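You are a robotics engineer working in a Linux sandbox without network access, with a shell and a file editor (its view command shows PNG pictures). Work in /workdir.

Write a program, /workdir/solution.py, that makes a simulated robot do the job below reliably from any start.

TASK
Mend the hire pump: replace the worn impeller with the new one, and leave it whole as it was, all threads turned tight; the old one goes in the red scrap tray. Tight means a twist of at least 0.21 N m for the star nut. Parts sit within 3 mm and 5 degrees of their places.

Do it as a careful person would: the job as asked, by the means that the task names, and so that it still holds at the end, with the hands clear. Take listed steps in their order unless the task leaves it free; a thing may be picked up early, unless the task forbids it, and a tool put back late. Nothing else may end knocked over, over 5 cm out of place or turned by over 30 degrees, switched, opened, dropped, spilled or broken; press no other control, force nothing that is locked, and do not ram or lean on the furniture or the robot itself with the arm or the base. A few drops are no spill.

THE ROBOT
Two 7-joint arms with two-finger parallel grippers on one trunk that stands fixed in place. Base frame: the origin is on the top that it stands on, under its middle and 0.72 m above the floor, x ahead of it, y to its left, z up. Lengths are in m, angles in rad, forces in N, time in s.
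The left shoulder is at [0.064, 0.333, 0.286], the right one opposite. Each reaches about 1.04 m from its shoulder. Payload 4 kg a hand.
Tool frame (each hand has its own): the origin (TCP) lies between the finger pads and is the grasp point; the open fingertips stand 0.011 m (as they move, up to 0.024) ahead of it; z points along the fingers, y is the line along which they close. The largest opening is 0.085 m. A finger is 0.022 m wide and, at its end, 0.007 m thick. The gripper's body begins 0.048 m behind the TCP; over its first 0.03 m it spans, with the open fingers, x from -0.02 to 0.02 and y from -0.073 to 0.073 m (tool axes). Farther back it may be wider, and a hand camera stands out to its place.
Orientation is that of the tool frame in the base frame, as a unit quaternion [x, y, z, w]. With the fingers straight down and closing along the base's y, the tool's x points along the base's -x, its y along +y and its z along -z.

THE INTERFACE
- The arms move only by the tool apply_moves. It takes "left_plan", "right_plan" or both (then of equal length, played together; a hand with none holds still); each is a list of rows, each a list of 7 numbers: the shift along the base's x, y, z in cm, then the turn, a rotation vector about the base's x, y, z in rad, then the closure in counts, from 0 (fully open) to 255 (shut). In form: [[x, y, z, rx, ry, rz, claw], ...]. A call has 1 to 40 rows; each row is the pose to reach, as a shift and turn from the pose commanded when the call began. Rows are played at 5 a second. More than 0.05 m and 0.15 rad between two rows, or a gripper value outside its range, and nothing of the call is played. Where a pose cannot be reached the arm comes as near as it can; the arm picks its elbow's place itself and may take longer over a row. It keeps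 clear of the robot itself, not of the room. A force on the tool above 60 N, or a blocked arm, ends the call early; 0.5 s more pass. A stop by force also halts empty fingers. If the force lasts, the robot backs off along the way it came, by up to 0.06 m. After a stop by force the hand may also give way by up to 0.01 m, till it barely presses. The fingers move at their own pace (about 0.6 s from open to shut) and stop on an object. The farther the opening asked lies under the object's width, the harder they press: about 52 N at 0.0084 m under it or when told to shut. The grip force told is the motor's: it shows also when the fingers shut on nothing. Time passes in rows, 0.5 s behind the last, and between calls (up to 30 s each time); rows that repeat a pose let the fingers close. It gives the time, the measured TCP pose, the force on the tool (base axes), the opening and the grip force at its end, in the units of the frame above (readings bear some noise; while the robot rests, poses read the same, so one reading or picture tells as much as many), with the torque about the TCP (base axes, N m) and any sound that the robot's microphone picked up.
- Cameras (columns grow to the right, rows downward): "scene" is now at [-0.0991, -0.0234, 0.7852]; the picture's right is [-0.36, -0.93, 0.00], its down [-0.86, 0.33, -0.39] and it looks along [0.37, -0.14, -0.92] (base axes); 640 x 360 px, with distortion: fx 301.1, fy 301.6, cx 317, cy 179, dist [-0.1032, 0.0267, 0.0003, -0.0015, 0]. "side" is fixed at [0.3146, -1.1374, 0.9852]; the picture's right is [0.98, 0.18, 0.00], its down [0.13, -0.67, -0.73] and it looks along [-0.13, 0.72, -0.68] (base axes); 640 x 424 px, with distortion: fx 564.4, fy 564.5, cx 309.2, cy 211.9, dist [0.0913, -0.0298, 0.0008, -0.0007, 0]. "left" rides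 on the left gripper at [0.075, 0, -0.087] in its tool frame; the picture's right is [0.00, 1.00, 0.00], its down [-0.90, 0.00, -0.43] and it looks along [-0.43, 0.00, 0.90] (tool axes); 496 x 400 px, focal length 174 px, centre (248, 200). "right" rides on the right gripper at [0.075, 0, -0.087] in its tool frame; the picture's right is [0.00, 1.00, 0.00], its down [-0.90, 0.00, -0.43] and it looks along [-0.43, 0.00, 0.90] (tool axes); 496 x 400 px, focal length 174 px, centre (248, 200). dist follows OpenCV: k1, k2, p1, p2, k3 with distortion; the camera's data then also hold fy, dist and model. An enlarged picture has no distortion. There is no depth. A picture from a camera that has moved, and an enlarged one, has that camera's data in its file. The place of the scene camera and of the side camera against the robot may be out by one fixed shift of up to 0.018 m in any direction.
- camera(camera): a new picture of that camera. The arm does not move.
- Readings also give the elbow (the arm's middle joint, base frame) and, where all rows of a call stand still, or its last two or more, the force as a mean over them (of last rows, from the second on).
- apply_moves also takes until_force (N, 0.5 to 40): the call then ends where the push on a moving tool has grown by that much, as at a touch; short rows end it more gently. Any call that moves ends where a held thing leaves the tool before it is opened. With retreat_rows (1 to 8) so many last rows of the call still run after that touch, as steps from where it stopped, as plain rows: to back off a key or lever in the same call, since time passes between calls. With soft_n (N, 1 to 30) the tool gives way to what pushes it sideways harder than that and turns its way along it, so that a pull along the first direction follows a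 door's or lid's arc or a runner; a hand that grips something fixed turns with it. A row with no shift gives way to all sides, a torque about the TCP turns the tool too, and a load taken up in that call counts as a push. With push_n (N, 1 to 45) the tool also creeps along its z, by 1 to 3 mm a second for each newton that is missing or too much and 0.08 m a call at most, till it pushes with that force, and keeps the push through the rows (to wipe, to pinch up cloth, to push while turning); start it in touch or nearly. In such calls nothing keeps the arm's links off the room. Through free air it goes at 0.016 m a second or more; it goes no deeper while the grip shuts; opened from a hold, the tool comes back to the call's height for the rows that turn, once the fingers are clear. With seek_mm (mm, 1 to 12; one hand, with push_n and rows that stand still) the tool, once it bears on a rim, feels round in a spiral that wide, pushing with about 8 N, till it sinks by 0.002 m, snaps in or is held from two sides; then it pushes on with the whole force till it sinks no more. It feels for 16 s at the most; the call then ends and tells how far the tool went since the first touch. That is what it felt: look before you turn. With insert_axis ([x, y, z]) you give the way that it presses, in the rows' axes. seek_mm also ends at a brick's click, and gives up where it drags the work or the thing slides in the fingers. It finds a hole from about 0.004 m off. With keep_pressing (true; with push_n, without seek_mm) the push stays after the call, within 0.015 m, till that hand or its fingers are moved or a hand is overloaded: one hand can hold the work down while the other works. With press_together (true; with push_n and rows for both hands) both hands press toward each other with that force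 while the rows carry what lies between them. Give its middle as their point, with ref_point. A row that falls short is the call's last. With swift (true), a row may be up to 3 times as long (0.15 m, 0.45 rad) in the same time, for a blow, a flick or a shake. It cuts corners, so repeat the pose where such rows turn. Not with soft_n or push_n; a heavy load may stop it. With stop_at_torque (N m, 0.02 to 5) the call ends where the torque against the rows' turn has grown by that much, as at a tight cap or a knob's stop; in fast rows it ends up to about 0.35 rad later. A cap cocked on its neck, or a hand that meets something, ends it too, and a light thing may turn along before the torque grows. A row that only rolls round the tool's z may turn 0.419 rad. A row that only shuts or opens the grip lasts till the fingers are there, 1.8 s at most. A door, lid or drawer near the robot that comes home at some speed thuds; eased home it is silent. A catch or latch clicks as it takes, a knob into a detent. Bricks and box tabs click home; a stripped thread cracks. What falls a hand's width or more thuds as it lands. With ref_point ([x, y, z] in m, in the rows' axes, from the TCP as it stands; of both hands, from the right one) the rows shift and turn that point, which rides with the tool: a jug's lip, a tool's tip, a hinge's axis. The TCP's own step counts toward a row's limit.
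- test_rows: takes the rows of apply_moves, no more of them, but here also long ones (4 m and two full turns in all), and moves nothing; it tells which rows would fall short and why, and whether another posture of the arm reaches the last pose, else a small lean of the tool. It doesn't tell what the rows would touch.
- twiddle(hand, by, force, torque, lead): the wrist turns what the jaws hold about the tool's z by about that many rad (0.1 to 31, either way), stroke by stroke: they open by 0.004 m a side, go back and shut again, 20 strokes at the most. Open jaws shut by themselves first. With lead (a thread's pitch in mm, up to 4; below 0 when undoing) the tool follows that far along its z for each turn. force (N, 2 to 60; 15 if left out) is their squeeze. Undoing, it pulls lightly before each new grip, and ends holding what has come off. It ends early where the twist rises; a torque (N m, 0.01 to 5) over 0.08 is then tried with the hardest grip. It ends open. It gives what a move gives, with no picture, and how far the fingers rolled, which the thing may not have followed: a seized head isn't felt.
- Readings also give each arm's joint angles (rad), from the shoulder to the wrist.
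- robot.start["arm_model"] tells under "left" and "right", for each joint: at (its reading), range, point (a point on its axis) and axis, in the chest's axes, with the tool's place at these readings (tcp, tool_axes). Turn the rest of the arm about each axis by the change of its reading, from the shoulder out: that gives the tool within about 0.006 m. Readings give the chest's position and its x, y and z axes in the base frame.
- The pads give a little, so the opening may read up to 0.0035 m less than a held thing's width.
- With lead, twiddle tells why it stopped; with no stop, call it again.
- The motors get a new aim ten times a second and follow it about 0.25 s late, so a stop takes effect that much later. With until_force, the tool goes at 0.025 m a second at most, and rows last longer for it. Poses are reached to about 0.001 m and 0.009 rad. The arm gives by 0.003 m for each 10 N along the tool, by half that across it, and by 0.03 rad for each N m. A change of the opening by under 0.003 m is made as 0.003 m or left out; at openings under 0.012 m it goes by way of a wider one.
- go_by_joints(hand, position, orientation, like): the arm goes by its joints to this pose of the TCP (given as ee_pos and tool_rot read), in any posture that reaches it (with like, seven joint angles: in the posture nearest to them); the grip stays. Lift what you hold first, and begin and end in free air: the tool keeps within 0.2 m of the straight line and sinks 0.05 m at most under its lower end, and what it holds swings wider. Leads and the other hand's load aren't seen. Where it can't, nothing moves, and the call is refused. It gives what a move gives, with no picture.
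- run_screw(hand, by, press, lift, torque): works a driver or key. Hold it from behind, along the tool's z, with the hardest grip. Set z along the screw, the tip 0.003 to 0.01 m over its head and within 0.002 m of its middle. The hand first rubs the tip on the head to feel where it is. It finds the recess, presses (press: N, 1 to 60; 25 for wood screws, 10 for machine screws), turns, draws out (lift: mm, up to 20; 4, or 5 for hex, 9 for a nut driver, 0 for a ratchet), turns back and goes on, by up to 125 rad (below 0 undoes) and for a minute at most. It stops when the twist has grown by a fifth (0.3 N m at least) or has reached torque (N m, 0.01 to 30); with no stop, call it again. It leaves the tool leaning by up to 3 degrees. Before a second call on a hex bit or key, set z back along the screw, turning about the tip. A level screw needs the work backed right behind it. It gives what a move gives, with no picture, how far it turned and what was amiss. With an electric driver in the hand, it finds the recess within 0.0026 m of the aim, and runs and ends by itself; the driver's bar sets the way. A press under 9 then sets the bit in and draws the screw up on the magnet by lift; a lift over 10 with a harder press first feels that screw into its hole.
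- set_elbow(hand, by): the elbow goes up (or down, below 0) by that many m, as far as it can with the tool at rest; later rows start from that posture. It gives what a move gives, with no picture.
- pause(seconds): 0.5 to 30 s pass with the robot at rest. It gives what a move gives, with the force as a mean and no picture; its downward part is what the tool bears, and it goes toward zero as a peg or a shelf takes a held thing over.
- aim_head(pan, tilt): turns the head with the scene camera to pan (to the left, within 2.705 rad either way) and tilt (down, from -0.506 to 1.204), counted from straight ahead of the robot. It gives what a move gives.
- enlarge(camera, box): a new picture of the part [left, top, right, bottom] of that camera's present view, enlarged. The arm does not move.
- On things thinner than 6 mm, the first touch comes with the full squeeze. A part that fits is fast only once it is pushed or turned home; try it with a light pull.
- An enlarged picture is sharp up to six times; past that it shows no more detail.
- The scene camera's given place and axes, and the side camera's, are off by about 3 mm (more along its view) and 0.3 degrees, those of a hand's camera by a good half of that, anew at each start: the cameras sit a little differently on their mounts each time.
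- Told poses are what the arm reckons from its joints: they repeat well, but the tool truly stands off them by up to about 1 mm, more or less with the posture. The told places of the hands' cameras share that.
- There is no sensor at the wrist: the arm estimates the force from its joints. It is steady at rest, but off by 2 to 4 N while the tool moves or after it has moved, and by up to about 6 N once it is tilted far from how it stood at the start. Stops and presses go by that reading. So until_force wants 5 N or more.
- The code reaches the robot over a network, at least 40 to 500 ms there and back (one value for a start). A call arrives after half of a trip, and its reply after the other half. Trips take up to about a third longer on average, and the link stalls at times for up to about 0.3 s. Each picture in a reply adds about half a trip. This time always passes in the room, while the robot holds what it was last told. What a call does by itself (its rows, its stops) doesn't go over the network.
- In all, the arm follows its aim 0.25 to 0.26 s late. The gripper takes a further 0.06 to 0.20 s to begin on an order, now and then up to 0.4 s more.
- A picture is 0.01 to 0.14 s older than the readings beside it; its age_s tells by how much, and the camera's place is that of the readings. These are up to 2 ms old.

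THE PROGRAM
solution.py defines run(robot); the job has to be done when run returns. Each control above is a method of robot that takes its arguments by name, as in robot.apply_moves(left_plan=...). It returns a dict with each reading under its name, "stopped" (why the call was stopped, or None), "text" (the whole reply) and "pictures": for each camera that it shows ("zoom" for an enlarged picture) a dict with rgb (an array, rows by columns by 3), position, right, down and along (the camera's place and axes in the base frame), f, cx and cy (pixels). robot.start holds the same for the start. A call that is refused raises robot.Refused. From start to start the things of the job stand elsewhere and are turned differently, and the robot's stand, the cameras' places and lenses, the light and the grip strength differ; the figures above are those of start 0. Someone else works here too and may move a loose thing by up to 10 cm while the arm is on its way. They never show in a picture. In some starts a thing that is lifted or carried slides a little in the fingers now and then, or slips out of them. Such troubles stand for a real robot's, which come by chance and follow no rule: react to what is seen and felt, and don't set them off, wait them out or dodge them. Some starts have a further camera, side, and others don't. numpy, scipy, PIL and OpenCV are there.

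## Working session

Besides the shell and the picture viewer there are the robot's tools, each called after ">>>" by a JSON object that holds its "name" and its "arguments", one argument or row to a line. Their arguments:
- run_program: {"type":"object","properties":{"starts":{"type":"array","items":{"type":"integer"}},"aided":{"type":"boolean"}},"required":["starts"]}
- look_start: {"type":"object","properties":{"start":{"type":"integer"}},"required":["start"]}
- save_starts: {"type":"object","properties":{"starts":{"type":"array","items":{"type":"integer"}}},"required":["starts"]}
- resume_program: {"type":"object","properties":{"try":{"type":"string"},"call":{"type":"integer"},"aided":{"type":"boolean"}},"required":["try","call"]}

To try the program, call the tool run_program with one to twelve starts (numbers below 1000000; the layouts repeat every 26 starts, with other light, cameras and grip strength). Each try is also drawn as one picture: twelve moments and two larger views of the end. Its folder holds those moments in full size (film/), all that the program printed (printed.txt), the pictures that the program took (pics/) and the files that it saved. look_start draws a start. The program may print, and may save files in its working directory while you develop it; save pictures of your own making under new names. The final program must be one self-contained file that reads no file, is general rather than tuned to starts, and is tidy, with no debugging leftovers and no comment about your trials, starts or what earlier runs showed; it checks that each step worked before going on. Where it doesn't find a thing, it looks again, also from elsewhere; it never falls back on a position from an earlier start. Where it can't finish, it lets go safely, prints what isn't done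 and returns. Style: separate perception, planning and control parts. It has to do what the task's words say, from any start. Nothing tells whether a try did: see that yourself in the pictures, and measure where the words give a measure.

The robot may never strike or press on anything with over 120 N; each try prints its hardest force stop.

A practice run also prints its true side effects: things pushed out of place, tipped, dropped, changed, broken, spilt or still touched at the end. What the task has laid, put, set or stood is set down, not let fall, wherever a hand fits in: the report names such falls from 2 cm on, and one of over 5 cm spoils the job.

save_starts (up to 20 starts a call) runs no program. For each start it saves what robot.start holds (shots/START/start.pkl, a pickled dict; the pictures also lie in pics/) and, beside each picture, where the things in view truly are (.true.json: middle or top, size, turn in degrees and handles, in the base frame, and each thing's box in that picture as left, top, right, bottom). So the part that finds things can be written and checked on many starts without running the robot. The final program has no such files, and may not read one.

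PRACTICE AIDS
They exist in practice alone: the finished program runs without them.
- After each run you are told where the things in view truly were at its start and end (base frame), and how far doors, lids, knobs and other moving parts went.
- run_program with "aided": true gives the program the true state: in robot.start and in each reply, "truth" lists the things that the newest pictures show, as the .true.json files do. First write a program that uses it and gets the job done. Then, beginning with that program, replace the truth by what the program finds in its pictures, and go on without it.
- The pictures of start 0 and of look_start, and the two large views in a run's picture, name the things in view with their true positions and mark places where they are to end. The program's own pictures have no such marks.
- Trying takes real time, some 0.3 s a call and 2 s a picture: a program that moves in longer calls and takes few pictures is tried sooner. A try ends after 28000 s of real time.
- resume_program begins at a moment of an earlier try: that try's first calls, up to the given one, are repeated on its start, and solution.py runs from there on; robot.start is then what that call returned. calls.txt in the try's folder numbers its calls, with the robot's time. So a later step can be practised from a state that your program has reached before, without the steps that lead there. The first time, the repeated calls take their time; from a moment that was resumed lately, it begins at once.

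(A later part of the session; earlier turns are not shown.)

```bash
cd /workdir; R=$(ls -d runs/* | tail -1); echo $R; tail -1 $R/calls.txt; cat $R/printed.txt | sed 's/q \[[^]]*\]//; s/stopped in row.*asked; the/STOP/; s/\[0.184, 0.136, 0.0..\]//' | head -n -16
```

```text
runs/016_start3
141 209.1 s apply_moves
#1 go t93.5 [327.3 82.5 199.8] yaw-75.0 e [0.5 -0.7 -0.2] [1 -6 -1] F [-0.8 0.1 -0.4] M [-0.02 -0.09 -0.04] w30.1 36    r1
   T [0.327, 0.084, 0.183] 17.0 0 [0.171, 0.195]
#4 touch t95.8 [327.5 84.1 187.0] yaw-75.0 e [-0.3 -0.1 17.0] [1 -6 -1] F [-0.3 -0.3 0.4] M [0.04 -0.11 0.02] w30.1 37  STOP c  r2
   T [0.327, 0.085, 0.17] 17.0 0 [0.158, 0.182]
#6 seek t100.0 [327.2 82.1 178.3] yaw-75.2 e [-0.3 -2.0 -8.7] [-4 -5 -4] F [-0.9 -0.4 1.9] M [0.02 -0.08 -0.04] w30.1 37  stopped in row 2 (left hand): it sank and bears again, or is held from two sides; the comm ['the left tool went since the first touch: [-0.0004, -0.0018, -0.0086]'] r6
   T [0.327, 0.083, 0.161] 17.0 0 [0.149, 0.173]
#8 press t100.8 [327.2 82.1 178.3] yaw-75.2 e [0.0 0.0 2.0] [-4 -5 -4] F [-1.9 0.1 6.5] M [0.04 -0.04 -0.05] w30.1 36    r1
#9 roll t104.3 [328.1 84.6 177.3] yaw45.0 e [0.9 2.5 1.7] [10 -13 0] F [-0.4 6.5 4.5] M [0.22 -0.28 -0.05] w30.1 36    r5
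   T [0.327, 0.083, 0.161] 138.0 0 [0.149, 0.173]
#11 pull t105.7 [328.1 84.6 177.3] yaw45.1 e [0.9 2.5 -4.3] [9 -11 2] F [0.8 3.6 -10.2] M [0.20 -0.37 -0.09] w30.1 36    r2
#16 roll t116.2 [327.9 84.6 176.3] yaw44.8 e [0.7 2.5 -0.7] [8 -8 -4] F [-2.6 7.3 -0.3] M [0.19 -0.17 -0.13] w29.5 37    r5
   T [0.327, 0.083, 0.16] -102.0 0 [0.148, 0.172]
#21 roll t126.3 [328.4 85.2 176.3] yaw44.8 e [1.2 3.1 0.0] [10 -13 -4] F [0.0 9.2 0.1] M [0.02 -0.18 -0.08] w30.1 36    r6
   T [0.327, 0.083, 0.159] 17.0 0 [0.147, 0.171]
#26 roll t136.4 [328.0 84.6 175.3] yaw44.7 e [0.7 3.3 -0.5] [3 3 3] F [-2.8 7.5 0.8] M [0.49 -0.13 0.06] w30.1 36    r6
   T [0.327, 0.083, 0.159] 137.0 0 [0.147, 0.171]
#31 roll t146.3 [328.1 84.9 174.3] yaw44.6 e [-0.1 0.7 -0.6] [1 3 1] F [-2.3 7.5 -1.4] M [0.26 -0.13 -0.05] w30.1 37    r6
   T [0.327, 0.083, 0.158] -104.0 0 [0.146, 0.17]
#36 roll t156.4 [328.4 85.1 173.5] yaw44.7 e [0.2 0.9 -0.8] [3 -9 -8] F [-2.5 6.6 0.0] M [0.48 -0.30 -0.19] w30.1 37    r8
   T [0.327, 0.083, 0.157] 15.0 0 [0.145, 0.169]
#41 roll t166.5 [328.4 85.2 173.3] yaw44.7 e [1.6 3.9 -0.7] [3 -9 -8] F [-2.0 7.3 -0.7] M [0.24 -0.44 -0.02] w30.1 36    r8
   T [0.327, 0.083, 0.157] 135.0 0 [0.145, 0.169]
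#46 roll t176.6 [328.3 85.2 172.4] yaw44.8 e [1.1 3.7 -0.1] [5 -8 -6] F [-1.0 8.1 0.3] M [0.18 -0.42 -0.18] w30.1 36    r8
   T [0.327, 0.083, 0.156] -106.0 0 [0.144, 0.168]
#50 grip t183.1 [327.1 82.4 173.1] yaw-75.0 e [0.1 0.9 0.1] [0 7 -0] F [-1.7 -1.5 -0.7] M [0.19 -0.08 -0.08] w30.1 37    r2
#51 roll t184.3 [326.9 82.4 173.0] yaw-92.3 e [-0.1 0.9 0.0] [1 8 -1] F [-2.9 1.2 0.8] M [-0.33 -0.24 -0.05] w30.1 37    r3
   T [0.327, 0.083, 0.156] -124.0 0 [0.144, 0.168]
#53 roll t185.5 [326.6 82.3 172.9] yaw-109.6 e [-0.4 0.8 -0.1] [6 3 -4] F [-3.6 -0.2 1.5] M [0.03 -0.29 -0.12] w30.1 36    r3
   T [0.327, 0.083, 0.156] -141.0 0 [0.144, 0.168]
#55 roll t186.7 [326.3 82.5 172.8] yaw-126.8 e [-0.7 1.0 -0.2] [5 -1 -3] F [-3.7 1.7 -1.1] M [-0.06 -0.07 -0.05] w30.1 36    r3
   T [0.327, 0.083, 0.156] -159.0 0 [0.144, 0.168]
#57 roll t187.9 [326.0 83.1 172.9] yaw-143.9 e [-1.0 1.6 -0.1] [0 -2 -2] F [-4.0 -0.2 -1.3] M [0.11 -0.30 -0.11] w30.1 37    r3
   T [0.327, 0.083, 0.156] -176.0 0 [0.144, 0.168]
#59 roll t189.2 [325.9 83.4 172.8] yaw-161.1 e [-1.1 1.9 -0.2] [3 1 -2] F [-3.6 2.1 3.1] M [0.10 -0.23 -0.16] w30.1 37    r3
   T [0.327, 0.083, 0.156] 167.0 0 [0.144, 0.168]
#61 roll t190.4 [326.0 83.6 172.7] yaw-178.4 e [-1.0 2.1 -0.3] [-0 1 -4] F [-6.3 3.2 0.8] M [-0.05 -0.21 0.00] w30.1 37    r3
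   T [0.327, 0.083, 0.156] 150.0 0 [0.144, 0.168]
#63 roll t191.6 [326.2 83.9 172.6] yaw164.5 e [-0.8 2.4 -0.4] [1 4 -3] F [-5.9 1.8 3.2] M [0.10 -0.36 -0.17] w30.1 37    r3
   T [0.327, 0.083, 0.156] 133.0 0 [0.144, 0.168]
#65 roll t192.8 [326.2 84.3 172.5] yaw147.4 e [-0.8 2.8 -0.5] [4 0 -1] F [-1.8 5.4 1.8] M [-0.13 0.00 -0.01] w30.1 37    r3
   T [0.327, 0.083, 0.156] 116.0 0 [0.144, 0.168]
#67 roll t194.0 [326.4 84.6 172.4] yaw130.3 e [-0.6 3.1 -0.6] [0 1 1] F [-2.8 2.9 1.5] M [0.28 -0.02 -0.07] w30.1 36    r3
   T [0.327, 0.083, 0.156] 98.0 0 [0.144, 0.168]
#69 roll t195.3 [326.7 84.7 172.4] yaw112.8 e [0.3 0.1 0.0] [-1 1 -4] F [-2.6 3.5 -0.2] M [0.12 0.03 0.00] w30.1 37    r3
   T [0.327, 0.083, 0.156] 81.0 0 [0.144, 0.168]
#71 roll t196.5 [327.0 84.6 172.2] yaw95.7 e [0.6 0.0 -0.2] [2 1 -4] F [-0.9 2.5 -0.3] M [0.12 0.17 0.08] w30.1 37    r3
   T [0.327, 0.083, 0.156] 64.0 0 [0.144, 0.168]
#73 roll t197.7 [327.3 84.5 172.1] yaw78.6 e [0.9 -0.1 -0.3] [4 -2 -2] F [-0.3 1.8 0.3] M [0.26 0.15 -0.10] w30.1 36    r3
   T [0.327, 0.083, 0.155] 47.0 0 [0.143, 0.167]
#75 roll t198.9 [327.7 84.6 172.0] yaw61.6 e [1.3 0.0 -0.4] [-1 2 2] F [0.1 1.5 -0.8] M [0.51 -0.01 0.03] w30.1 37    r4
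   T [0.327, 0.083, 0.155] 30.0 0 [0.143, 0.167]
#77 roll t200.2 [327.8 84.4 172.0] yaw44.5 e [1.4 -0.2 -0.4] [-1 -3 4] F [-1.6 2.9 -0.5] M [0.30 0.00 0.06] w30.1 37    r4
   T [0.327, 0.083, 0.155] 13.0 0 [0.143, 0.167]
#79 roll t201.4 [327.9 84.2 172.0] yaw27.8 e [1.5 -0.4 -0.4] [-3 -2 11] F [-2.0 3.6 -1.1] M [-0.13 -0.45 0.23] w30.1 37    r3
   T [0.327, 0.083, 0.155] -3.0 0 [0.143, 0.167]
#81 roll t202.2 [327.5 84.1 172.2] yaw24.7 e [1.1 -0.5 -0.2] [-2 -4 8] F [-0.7 3.5 0.1] M [0.16 0.07 0.32] w30.1 37    r3
```

```bash
cd /workdir; ls; cat devlib.py; cat topview.py; cat mont.py; nproc; free -g; python3 -c "import cv2,scipy,numpy;print(cv2.__version__,scipy.__version__,numpy.__version__)"
```

```text
__pycache__
devlib.py
mont.py
pics
runs
shots
solution.py
start0
tools_dump.py
topview.py
import numpy as np, cv2, time, pickle
from scipy.spatial.transform import Rotation as Rot
np.set_printoptions(precision=4,suppress=True,linewidth=160)
def down(psi): return Rot.from_euler('z',psi).as_matrix()@np.diag([-1.,1,-1])
def rz(a): return Rot.from_euler('z',a).as_matrix()
def cw(w): return int(round(255*(1-w/0.0853)))
D=np.radians
def truth(r,*names):
    for t in r.get('truth',[]):
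        if not names or t['name'] in names: print('   T',t['name'],t.get('centre',t.get('top')),t['size'],'yaw',t['yaw'],'tilt',t.get('tilt'),t.get('foot_top_z'))
def tget(r,name,near=None):
    L=[t for t in r.get('truth',[]) if t['name']==name]
    if near is not None: L.sort(key=lambda t:np.linalg.norm(np.array(t['centre'][:2])-near[:2]))
    return L[0]
class Dev:
    def __init__(s,robot):
        s.r=robot; s.st=robot.start; s.dt=0
        if 'left_ee_pos' not in s.st: s.st=robot.pause(seconds=0.5)
        s.claw={h:(cw(s.st[h+'_width']) if s.st[h+'_gripper_force']<5 else min(255,cw(s.st[h+'_width']-0.01))) for h in('left','right')}
        s.cmd={h:s.pose(h) for h in('left','right')}; s.n=0
    def call(s,name,**k):
        t=time.time(); r=getattr(s.r,name)(**k); s.n+=1
        if 'left_ee_pos' in r: s.st=r
        s.dt=time.time()-t
        return r
    def pose(s,h): return np.array(s.st[h+'_ee_pos']),Rot.from_quat(s.st[h+'_tool_rot']).as_matrix()
    def show(s,h,tag=''):
        p,R=s.pose(h); st=s.st; pc,Rc=s.cmd[h]
        extra=[l for l in st['text'].split('\n') if not l.startswith(('left_','right_','chest','head','clock','left joints','right joints'))]
        f=lambda a,n:'['+' '.join('%.*f'%(n,x) for x in a)+']'
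        print('#%d'%s.n,tag,'t%.1f'%st['clock'],f(p*1000,1),'yaw%.1f'%np.degrees(np.arctan2(-R[0,1],R[1,1])),'e',f((p-pc)*1000,1),f(Rot.from_matrix(R@Rc.T).as_rotvec()*1000,0),'F',f(st[h+'_force'],1),'M',f(st[h+'_moment'],2),'w%.1f'%(st[h+'_width']*1000),'%.0f'%st[h+'_gripper_force'],'q',f(st[h+'_joint angles'],2),(st['stopped'] or '')[:90],[e for e in extra if e!=st['stopped']] or '','r%.0f'%s.dt)
    def play(s,h,rows,tag='play',**k):
        r=s.call('apply_moves',**{h+'_plan':[[float(x) for x in q[:6]]+[int(q[6])] for q in rows]},**k); s.claw[h]=rows[-1][6]
        p,R=s.cmd[h]; s.cmd[h]=(p+np.array(rows[-1][:3])/100,Rot.from_rotvec(rows[-1][3:6]).as_matrix()@R)
        if tag: s.show(h,tag)
        if r['stopped'] or 'push_n' in k or 'soft_n' in k: s.cmd[h]=(s.pose(h)[0],s.cmd[h][1] if 'stop_at_torque' not in k else s.pose(h)[1])
        elif np.linalg.norm(r[h+'_force'])<6:
            p,R=s.pose(h); pc,Rc=s.cmd[h]
            s.cmd[h]=(p if np.linalg.norm(p-pc)>0.003 else pc, R if Rot.from_matrix(R@Rc.T).magnitude()>0.015 else Rc)
        return r
    def go(s,h,p1,R1=None,step=0.04,claw=None,tag='go',dwell=0,**k):
        p0,R0=s.cmd[h]
        if R1 is None: R1=R0
        d=np.array(p1)-p0; rv=Rot.from_matrix(R1@R0.T).as_rotvec()
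        n=int(max(1,np.ceil(np.linalg.norm(d)/step),np.ceil(np.linalg.norm(rv)/0.14)))
        c=s.claw[h] if claw is None else claw
        rows=[[*d*100*i/n,*rv*i/n,c] for i in range(1,n+1)]
        return s.play(h,rows+[rows[-1]]*dwell,tag,**k)
    def rel(s,h,d,step=0.04,tag='rel',**k):
        return s.go(h,s.cmd[h][0]+np.array(d),None,step,tag=tag,**k)
    def roll(s,h,a,per=0.4,dz=0,tag='roll',**k):
        n=int(np.ceil(abs(a)/per))
        return s.play(h,[[0,0,100*dz*i/n,0,0,a*i/n,s.claw[h]] for i in range(1,n+1)],tag,**k)
    def grip(s,h,w,tag='grip'):
        return s.play(h,[[0,0,0,0,0,0,cw(w)]],tag)
    def cam(s,cam): return s.call('camera',camera=cam)
    def zoom(s,cam,box):
        return s.call('enlarge',camera=cam,box=[int(b) for b in box])['pictures']['zoom']
BASE={'left':np.array([0.06,0.33]),'right':np.array([0.06,-0.33])}
def neutral(h,p):
    e=np.array(p[:2])-BASE[h]; return np.arctan2(e[1],e[0])+np.pi
def wrap(a): return (a+np.pi)%(2*np.pi)-np.pi
def yawof(R): return np.arctan2(-R[0,1],R[1,1])
def travel(d,h,p,psi,z=None,**k):
    p0,R0=d.cmd[h]; p=np.array(p,float)
    if z is not None and z>p0[2]+1e-3: d.go(h,[p0[0],p0[1],z],tag=None); p0,R0=d.cmd[h]
    top=p.copy(); top[2]=p0[2]
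    a=(neutral(h,p)-wrap(neutral(h,p)-psi))-(neutral(h,p0)-wrap(neutral(h,p0)-yawof(R0)))
    a=wrap(neutral(h,p)-neutral(h,p0))+wrap(psi-neutral(h,p))-wrap(yawof(R0)-neutral(h,p0))
    n=int(max(1,np.ceil(np.linalg.norm(top-p0)/0.045),np.ceil(abs(a)/0.145)))
    c=k.pop('claw',d.claw[h])
    d.play(h,[[*((top-p0)*100*i/n),0,0,a*i/n,c] for i in range(1,n+1)],'travel')
    return d.go(h,p,down(psi),**k)
def unscrew(d,h,n,flat):
    psi=neutral(h,n)-D(120); psi+=wrap(6*(flat-psi))/6
    travel(d,h,[n[0],n[1],0.25],psi,z=0.25,claw=cw(0.042))
    d.go(h,[n[0],n[1],0.172],step=0.03)
    A=D(240)
    print(d.r.test_rows(**{h+'_plan':[[0,0,0,0,0,A*i/6,0] for i in range(1,7)]})['text']); d.n+=1
    for k in range(14):
        d.grip(h,0.02,None); d.roll(h,A,dz=0.001*A/6.283,tag='roll' if k in(0,8) else None)
        if k>=7:
            z0=d.pose(h)[0][2]; d.rel(h,[0,0,0.004],step=0.002,tag='pull')
            if d.pose(h)[0][2]-z0>0.0028: break
            d.rel(h,[0,0,-0.004])
        d.grip(h,0.042,None); d.roll(h,-A,tag=None)
    d.go(h,[n[0],n[1],0.25],step=0.03)
import pickle,json,glob,numpy as np,cv2,sys
def project(pic,P):
    d=P-pic['position']; x=d@pic['right']; y=d@pic['down']; z=d@pic['along']
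    z=np.where(z>1e-3,z,np.nan); x=x/z; y=y/z
    if 'dist' in pic:
        k1,k2,p1,p2,k3=pic['dist']; r2=x*x+y*y; s=1+k1*r2+k2*r2*r2+k3*r2**3
        x,y=x*s+2*p1*x*y+p2*(r2+2*x*x), y*s+p1*(r2+2*y*y)+2*p2*x*y
    return np.stack([pic['f']*x+pic['cx'],pic.get('fy',pic['f'])*y+pic['cy']],-1)
def truths(s):
    th={}
    for f in sorted(glob.glob(f'shots/{s}/pics/*.true.json')):
        for t in json.load(open(f))['things']: th[(t['name'],tuple(t.get('centre',t.get('top'))))]=t
    return list(th.values())
if __name__=='__main__':
  ims=[]
  for s in map(int,sys.argv[1:]):
    d=pickle.load(open(f'shots/{s}/start.pkl','rb')); T=truths(s)
    p=[t for t in T if t['name']=='strainer'][0]; c=np.array(p['centre'][:2]); a=np.radians(p['yaw']); u=np.array([np.cos(a),np.sin(a)]); v=np.array([-u[1],u[0]])
    res=0.002; U,V=np.meshgrid(np.arange(-0.65,0.65,res),np.arange(0.6,-0.2,-res))
    XY=c+U[...,None]*u+V[...,None]*v; P=np.dstack([XY,U*0])
    m=project(d['pictures']['scene'],P).astype(np.float32)
    im=cv2.remap(d['pictures']['scene']['rgb'],m[...,0],m[...,1],cv2.INTER_LINEAR)
    px=lambda q:(int(((np.array(q[:2])-c)@u+0.65)/res),int((0.6-(np.array(q[:2])-c)@v)/res))
    for b,col in (((0.06,0.33),(0,160,0)),((0.06,-0.33),(0,0,255))):
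        for r in (0.05,0.25,0.70): cv2.circle(im,px(b),int(r/res),col,1)
    cv2.circle(im,px((0,0)),30,(0,0,0),1)
    for t in T:
        if t['name'] in('leaflet','scrap'):
            a=np.radians(t['yaw']); e=np.array([np.cos(a),np.sin(a)]); f=np.array([-e[1],e[0]]); q=np.array(t.get('centre',t.get('top'))[:2])
            cv2.polylines(im,[np.array([px(q+e*i*t['size'][0]/2+f*j*t['size'][1]/2) for i,j in((1,1),(1,-1),(-1,-1),(-1,1))])],True,(255,0,255),1)
    for g in np.arange(-0.6,0.65,0.1):
        for h in np.arange(-0.1,0.6,0.1): cv2.circle(im,px(c+g*u+h*v),1,(0,0,0),-1)
    cv2.circle(im,px(c),34,(255,255,255),1)
    cv2.putText(im,str(s),(5,25),0,0.9,(255,0,0),2); ims.append(im)
  cv2.imwrite('pics/m.png',np.vstack([np.hstack(ims[i:i+3]) for i in range(0,len(ims),3)])[:,:,::-1])
import sys,cv2,numpy as np
out=sys.argv[1]; n=int(sys.argv[2]); fs=sys.argv[3:]
ims=[cv2.imread(f) for f in fs]
h=max(i.shape[0] for i in ims); w=max(i.shape[1] for i in ims)
rows=(len(ims)+n-1)//n
M=np.zeros((rows*h,n*w,3),np.uint8)
for k,(i,f) in enumerate(zip(ims,fs)):
    M[(k//n)*h:(k//n)*h+i.shape[0],(k%n)*w:(k%n)*w+i.shape[1]]=i
    cv2.putText(M,f.split('/')[-1][:-4],((k%n)*w+3,(k//n)*h+14),0,0.45,(0,255,0),1)
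cv2.imwrite(out,M)
2
               total        used        free      shared  buff/cache   available
Mem:               3           0           3           0           0           3
Swap:              0           0           0
4.12.0 1.16.1 2.3.5
```

```bash
cd /workdir; ls runs; ls shots/0/pics; cat shots/0/pics/000_scene.true.json | head -100; python3 -c "
import pickle
s=pickle.load(open('shots/0/start.pkl','rb'))
for k,v in s.items():
    if k=='pictures':
        for c,p in v.items(): print(c,{kk:(vv.shape if kk=='rgb' else vv) for kk,vv in p.items()})
    elif k=='text': pass
    else: print(k,v)
"
```

```text
002_start1
004_start10
005_start3
006_start3
007_start3
008_start3
009_start9
010_start9
011_start9
012_start9
013_start9
014_start9
015_start3
016_start3
000_left.json
000_left.png
000_left.true.json
000_right.json
000_right.png
000_right.true.json
000_scene.json
000_scene.png
000_scene.true.json
000_side.json
000_side.png
000_side.true.json
{"time_s": 0.0, "things": [{"name": "wear plate", "centre": [0.19, -0.2, 0.146], "size": [0.184, 0.136, 0.023], "yaw": 90.0, "tilt": 0, "foot_top_z": [0.134, 0.157], "box": [305, 152, 374, 184]}, {"name": "strainer", "centre": [0.19, -0.2, 0.163], "size": [0.184, 0.136, 0.048], "yaw": 90.0, "tilt": 0, "foot_top_z": [0.139, 0.187], "box": [305, 133, 377, 184]}, {"name": "new impeller", "centre": [0.144, 0.054, 0.018], "size": [0.09, 0.09, 0.036], "yaw": 106.0, "tilt": 0, "foot_top_z": [0.0, 0.036], "box": [238, 210, 273, 244]}, {"name": "star nut", "centre": [0.19, -0.278, 0.155], "size": [0.03, 0.03, 0.024], "yaw": 90.0, "tilt": 0, "foot_top_z": [0.143, 0.167], "box": [365, 136, 380, 150]}, {"name": "star nut", "centre": [0.19, -0.122, 0.155], "size": [0.03, 0.03, 0.024], "yaw": 90.0, "tilt": 0, "foot_top_z": [0.143,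 0.167], "box": [304, 157, 318, 171]}, {"name": "scrap", "top": [0.2, -0.45, 0.004], "size": [0.164, 0.134], "yaw": 90.0}, {"name": "red scrap tray", "centre": [0.2, -0.45, 0.015], "size": [0.17, 0.14, 0.03], "yaw": 90.0, "tilt": 0, "foot_top_z": [0.0, 0.03], "box": [379, 117, 438, 175]}]}stopped None
clock 0.0
left_ee_pos [0.4558, -0.0607, 0.3797]
left_tool_rot [0.0, 1.0, 0.001, 0.0]
left_force [0.0, 0.1, -0.1]
left_moment [-0.01, 0.0, 0.0]
left_width 0.0853
left_gripper_force 0.1
left_joint angles [0.862, 0.632, 0.225, 0.74, -0.134, 1.782, 2.433]
left_elbow [0.2268, 0.144, 0.625]
right_ee_pos [0.3968, -0.4851, 0.391]
right_tool_rot [0.0, 1.0, 0.001, 0.0]
right_force [0.0, 0.0, 0.1]
right_moment [0.0, 0.0, 0.0]
right_width 0.0853
right_gripper_force 0.1
right_joint angles [0.122, 0.143, 0.668, 1.461, -0.089, 1.569, -2.599]
right_elbow [0.1241, -0.329, 0.7019]
chest position [0.0, 0.0, 0.2858]
chest axes [[1.0, 0.0, 0.0], [0.0, 1.0, 0.0], [0.0, 0.0, 1.0]]
head pan, tilt [-0.367, 1.169]
scene {'position': array([-0.0991, -0.0234,  0.7852]), 'right': array([-0.3582, -0.9336,  0.    ]), 'down': array([-0.8592,  0.3297, -0.3912]), 'along': array([ 0.3653, -0.1402, -0.9203]), 'f': 301.1, 'cx': 317.0, 'cy': 179.0, 'fy': 301.6, 'dist': array([-0.1032,  0.0267,  0.0003, -0.0015,  0.    ]), 'model': 'radial', 'age_s': 0.037, 'rgb': (360, 640, 3)}
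right {'position': array([ 0.3218, -0.4856,  0.4783]), 'right': array([-2.0e-04,  1.0e+00,  2.1e-03]), 'down': array([ 9.029e-01, -7.000e-04,  4.297e-01]), 'along': array([ 0.4298,  0.0021, -0.9029]), 'f': 174.2, 'cx': 248.0, 'cy': 200.0, 'age_s': 0.048, 'rgb': (400, 496, 3)}
left {'position': array([ 0.3805, -0.0613,  0.4667]), 'right': array([1.e-04, 1.e+00, 2.e-03]), 'down': array([ 9.033e-01, -9.000e-04,  4.289e-01]), 'along': array([ 0.4289,  0.0018, -0.9033]), 'f': 174.2, 'cx': 248.0, 'cy': 200.0, 'age_s': 0.051, 'rgb': (400, 496, 3)}
side {'position': array([ 0.3146, -1.1374,  0.9852]), 'right': array([0.9829, 0.1842, 0.    ]), 'down': array([ 0.1261, -0.6731, -0.7287]), 'along': array([-0.1342,  0.7162, -0.6848]), 'f': 564.4, 'cx': 309.2, 'cy': 211.9, 'fy': 564.5, 'dist': array([ 0.0913, -0.0298,  0.0008, -0.0007,  0.    ]), 'model': 'radial', 'age_s': 0.085, 'rgb': (424, 640, 3)}
arm_model {'left': {'at': [0.86254, 0.63146, 0.22532, 0.7395, -0.13439, 1.78181, 2.43369], 'range': [[-3.05433, 3.05433], [-2.19911, 2.19911], [-3.05433, 3.05433], [0.03491, 2.53073], [-3.05433, 3.05433], [-2.04204, 2.04204], [-3.05433, 3.05433]], 'point': [[0.06, 0.33, -0.1283], [0.0641, 0.3335, 0.0], [0.1497, 0.2433, 0.1699], [0.2265, 0.1441, 0.3388], [0.3774, 0.0066, 0.3815], [0.456, -0.0609, 0.4036], [0.4559, -0.0608, 0.2361]], 'axis': [[0.0, 0.0, -1.0], [0.7595, 0.6505, 0.0], [0.384, -0.4483, 0.8072], [0.6229, 0.7711, 0.1319], [0.743, -0.636, 0.2086], [0.6501, 0.7598, 0.0009], [-0.0001, 0.0012, -1.0]], 'slides': [False, False, False, False, False, False, False], 'tcp': [0.4559, -0.0606, 0.0941], 'tool_axes': [[-1.0, -0.0002, 0.0001], [-0.0002, 1.0, 0.0012], [-0.0001, 0.0012, -1.0]]}, 'right': {'at': [0.12165, 0.14242, 0.66916, 1.46049, -0.08971, 1.56923, -2.5988], 'range': [[-3.05433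, 3.05433], [-2.19911, 2.19911], [-3.05433, 3.05433], [0.03491, 2.53073], [-3.05433, 3.05433], [-2.04204, 2.04204], [-3.05433, 3.05433]], 'point': [[0.06, -0.33, -0.1283], [0.0607, -0.3353, 0.0], [0.0911, -0.338, 0.2083], [0.124, -0.329, 0.416], [0.3057, -0.4312, 0.415], [0.3965, -0.4857, 0.4149], [0.3967, -0.4854, 0.2474]], 'axis': [[0.0, 0.0, 1.0], [-0.1213, 0.9926, 0.0], [-0.1409, -0.0172, -0.9899], [0.5143, 0.8531, -0.088], [-0.8563, 0.5165, 0.0018], [0.5165, 0.8563, 0.0016], [-0.0006, -0.0014, 1.0]], 'slides': [False, False, False, False, False, False, False], 'tcp': [0.3968, -0.4852, 0.1054], 'tool_axes': [[-1.0, -0.0001, -0.0006], [-0.0001, 1.0, 0.0014], [0.0006, 0.0014, -1.0]]}}
```

```bash
cd /workdir; python3 mont.py pics/m.png 2 $(for s in 0 3 9 12 6 20; do echo shots/$s/pics/000_scene.png; done); ls runs/005_start3/pics runs/010_start9/pics runs/009_start9/pics runs/012_start9/pics | tr '\n' ' '
```

```text
runs/005_start3/pics: 000_left.json 000_left.png 000_right.json 000_right.png 000_scene.json 000_scene.png 000_side.json 000_side.png 003_left.json 003_left.png 004_zoom.json 004_zoom.png  runs/009_start9/pics: 000_left.json 000_left.png 000_right.json 000_right.png 000_scene.json 000_scene.png 000_side.json 000_side.png 072_left.json 072_left.png 075_left.json 075_left.png 076_zoom.json 076_zoom.png 141_left.json 141_left.png 145_left.json 145_left.png 146_zoom.json 146_zoom.png 150_left.json 150_left.png 151_zoom.json 151_zoom.png 154_left.json 154_left.png 156_left.json 156_left.png 163_left.json 163_left.png 167_left.json 167_left.png 168_zoom.json 168_zoom.png  runs/010_start9/pics: 171_left.json 171_left.png 173_left.json 173_left.png 174_zoom.json 174_zoom.png 180_left.json 180_left.png 185_left.json 185_left.png 186_zoom.json 186_zoom.png 189_left.json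 189_left.png 190_zoom.json 190_zoom.png 194_left.json 194_left.png 196_left.json 196_left.png 197_zoom.json 197_zoom.png 199_left.json 199_left.png 200_zoom.json 200_zoom.png 201_zoom.json 201_zoom.png  runs/012_start9/pics: 174_left.json 174_left.png 185_left.json 185_left.png 189_zoom.json 189_zoom.png 190_left.json 190_left.png 191_zoom.json 191_zoom.png 195_left.json 195_left.png 199_left.json 199_left.png 203_left.json 203_left.png 208_left.json 208_left.png 212_left.json 212_left.png 214_left.json 214_left.png 216_left.json 216_left.png 218_left.json 218_left.png 220_left.json 220_left.png 222_left.json 222_left.png 224_left.json 224_left.png 226_left.json 226_left.png 229_left.json 229_left.png 
```

View /workdir/pics/m.png

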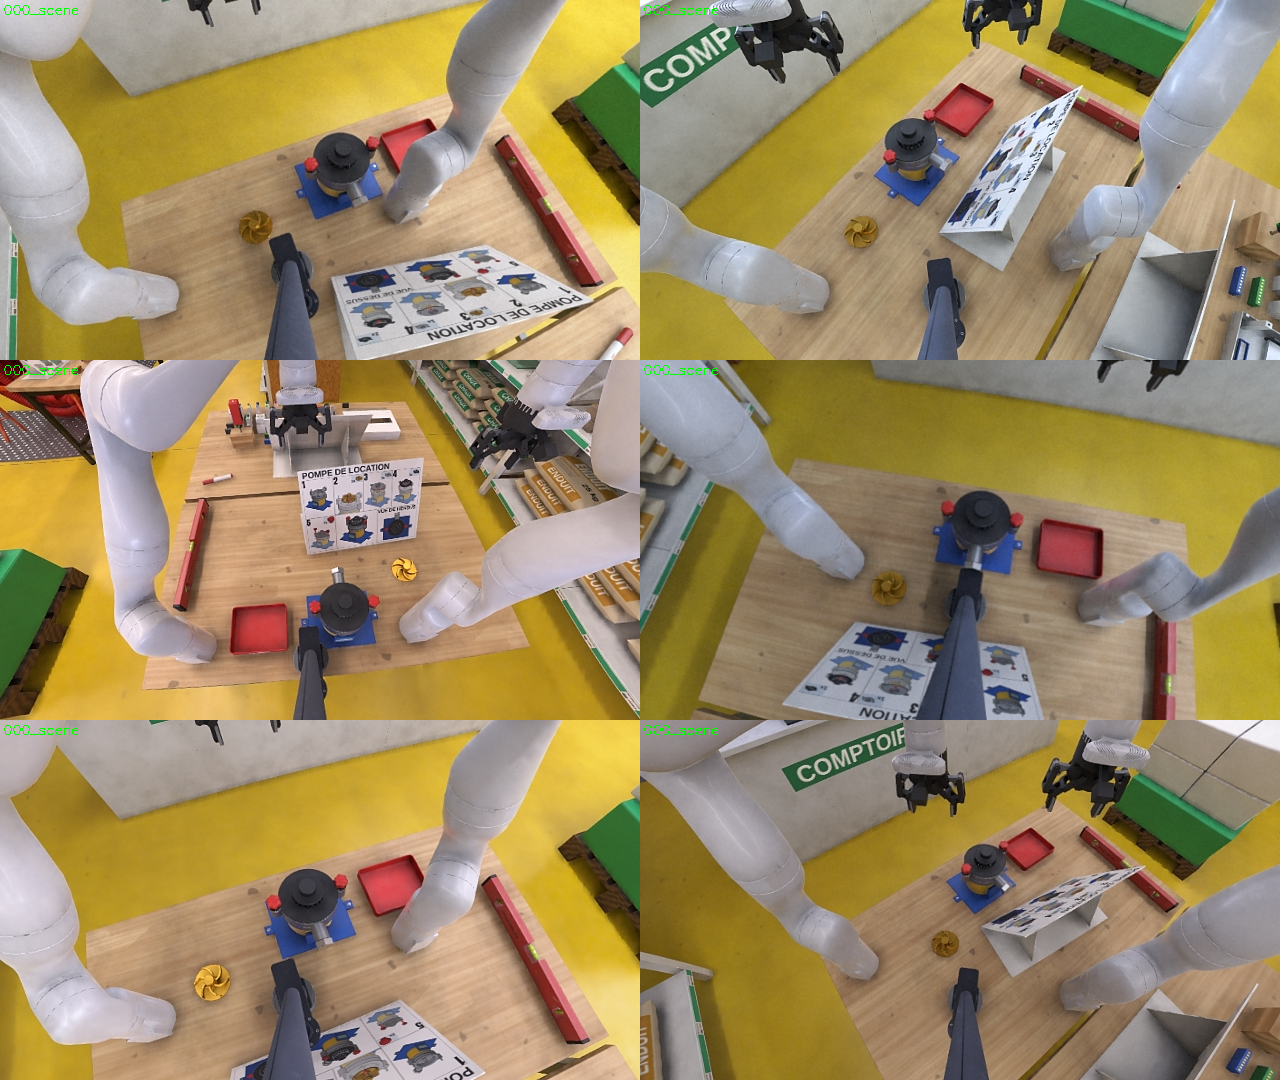

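```bash
cd /workdir; ls runs/006_start3/pics runs/007_start3/pics runs/013_start9/pics runs/014_start9/pics runs/015_start3/pics runs/016_start3/pics| grep png | tr '\n' ' '; python3 mont.py pics/m.png 3 runs/005_start3/pics/003_left.png runs/005_start3/pics/004_zoom.png runs/009_start9/pics/{150_left,151_zoom,154_left,156_left,163_left,167_left,168_zoom}.png;  python3 mont.py pics/m2.png 3 runs/010_start9/pics/{171_left,173_left,174_zoom,180_left,185_left,186_zoom,196_left,197_zoom,200_zoom}.png
```

```text
000_left.png 000_right.png 000_scene.png 000_side.png 004_left.png 005_zoom.png 008_left.png 009_zoom.png 012_left.png 013_zoom.png 016_left.png 017_zoom.png 020_left.png 021_zoom.png 024_left.png 025_zoom.png 028_left.png 029_zoom.png 000_left.png 000_right.png 000_scene.png 000_side.png 008_left.png 015_left.png 022_left.png 029_left.png 036_left.png 043_left.png 050_left.png 057_left.png 060_left.png 061_zoom.png 230_left.png 235_left.png 241_left.png 245_left.png 249_left.png 253_left.png 257_left.png 261_left.png 266_left.png 270_left.png 274_left.png 278_left.png 284_left.png 289_left.png 293_left.png 297_left.png 303_left.png 306_left.png 310_left.png 314_left.png 319_left.png 323_left.png 327_left.png 331_left.png 336_left.png 344_left.png 347_left.png 351_left.png 356_left.png 360_left.png 062_left.png 066_left.png 070_left.png 075_left.png 080_left.png 084_left.png 088_left.png 096_left.png 103_left.png 108_left.png 112_left.png 114_left.png 116_left.png 118_left.png 120_left.png 122_left.png 124_left.png 126_left.png 128_left.png 131_left.png 063_left.png 066_left.png 069_left.png 072_left.png 081_left.png 088_left.png 094_left.png 100_left.png 106_left.png 112_left.png 118_left.png 123_left.png 125_left.png 128_left.png 130_left.png 132_left.png 134_left.png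 136_left.png 138_left.png 140_left.png 142_left.png 144_left.png 147_left.png 149_left.png 151_left.png 153_left.png 155_left.png 157_left.png 159_left.png 161_left.png 163_left.png 165_left.png 167_left.png 169_left.png 
```

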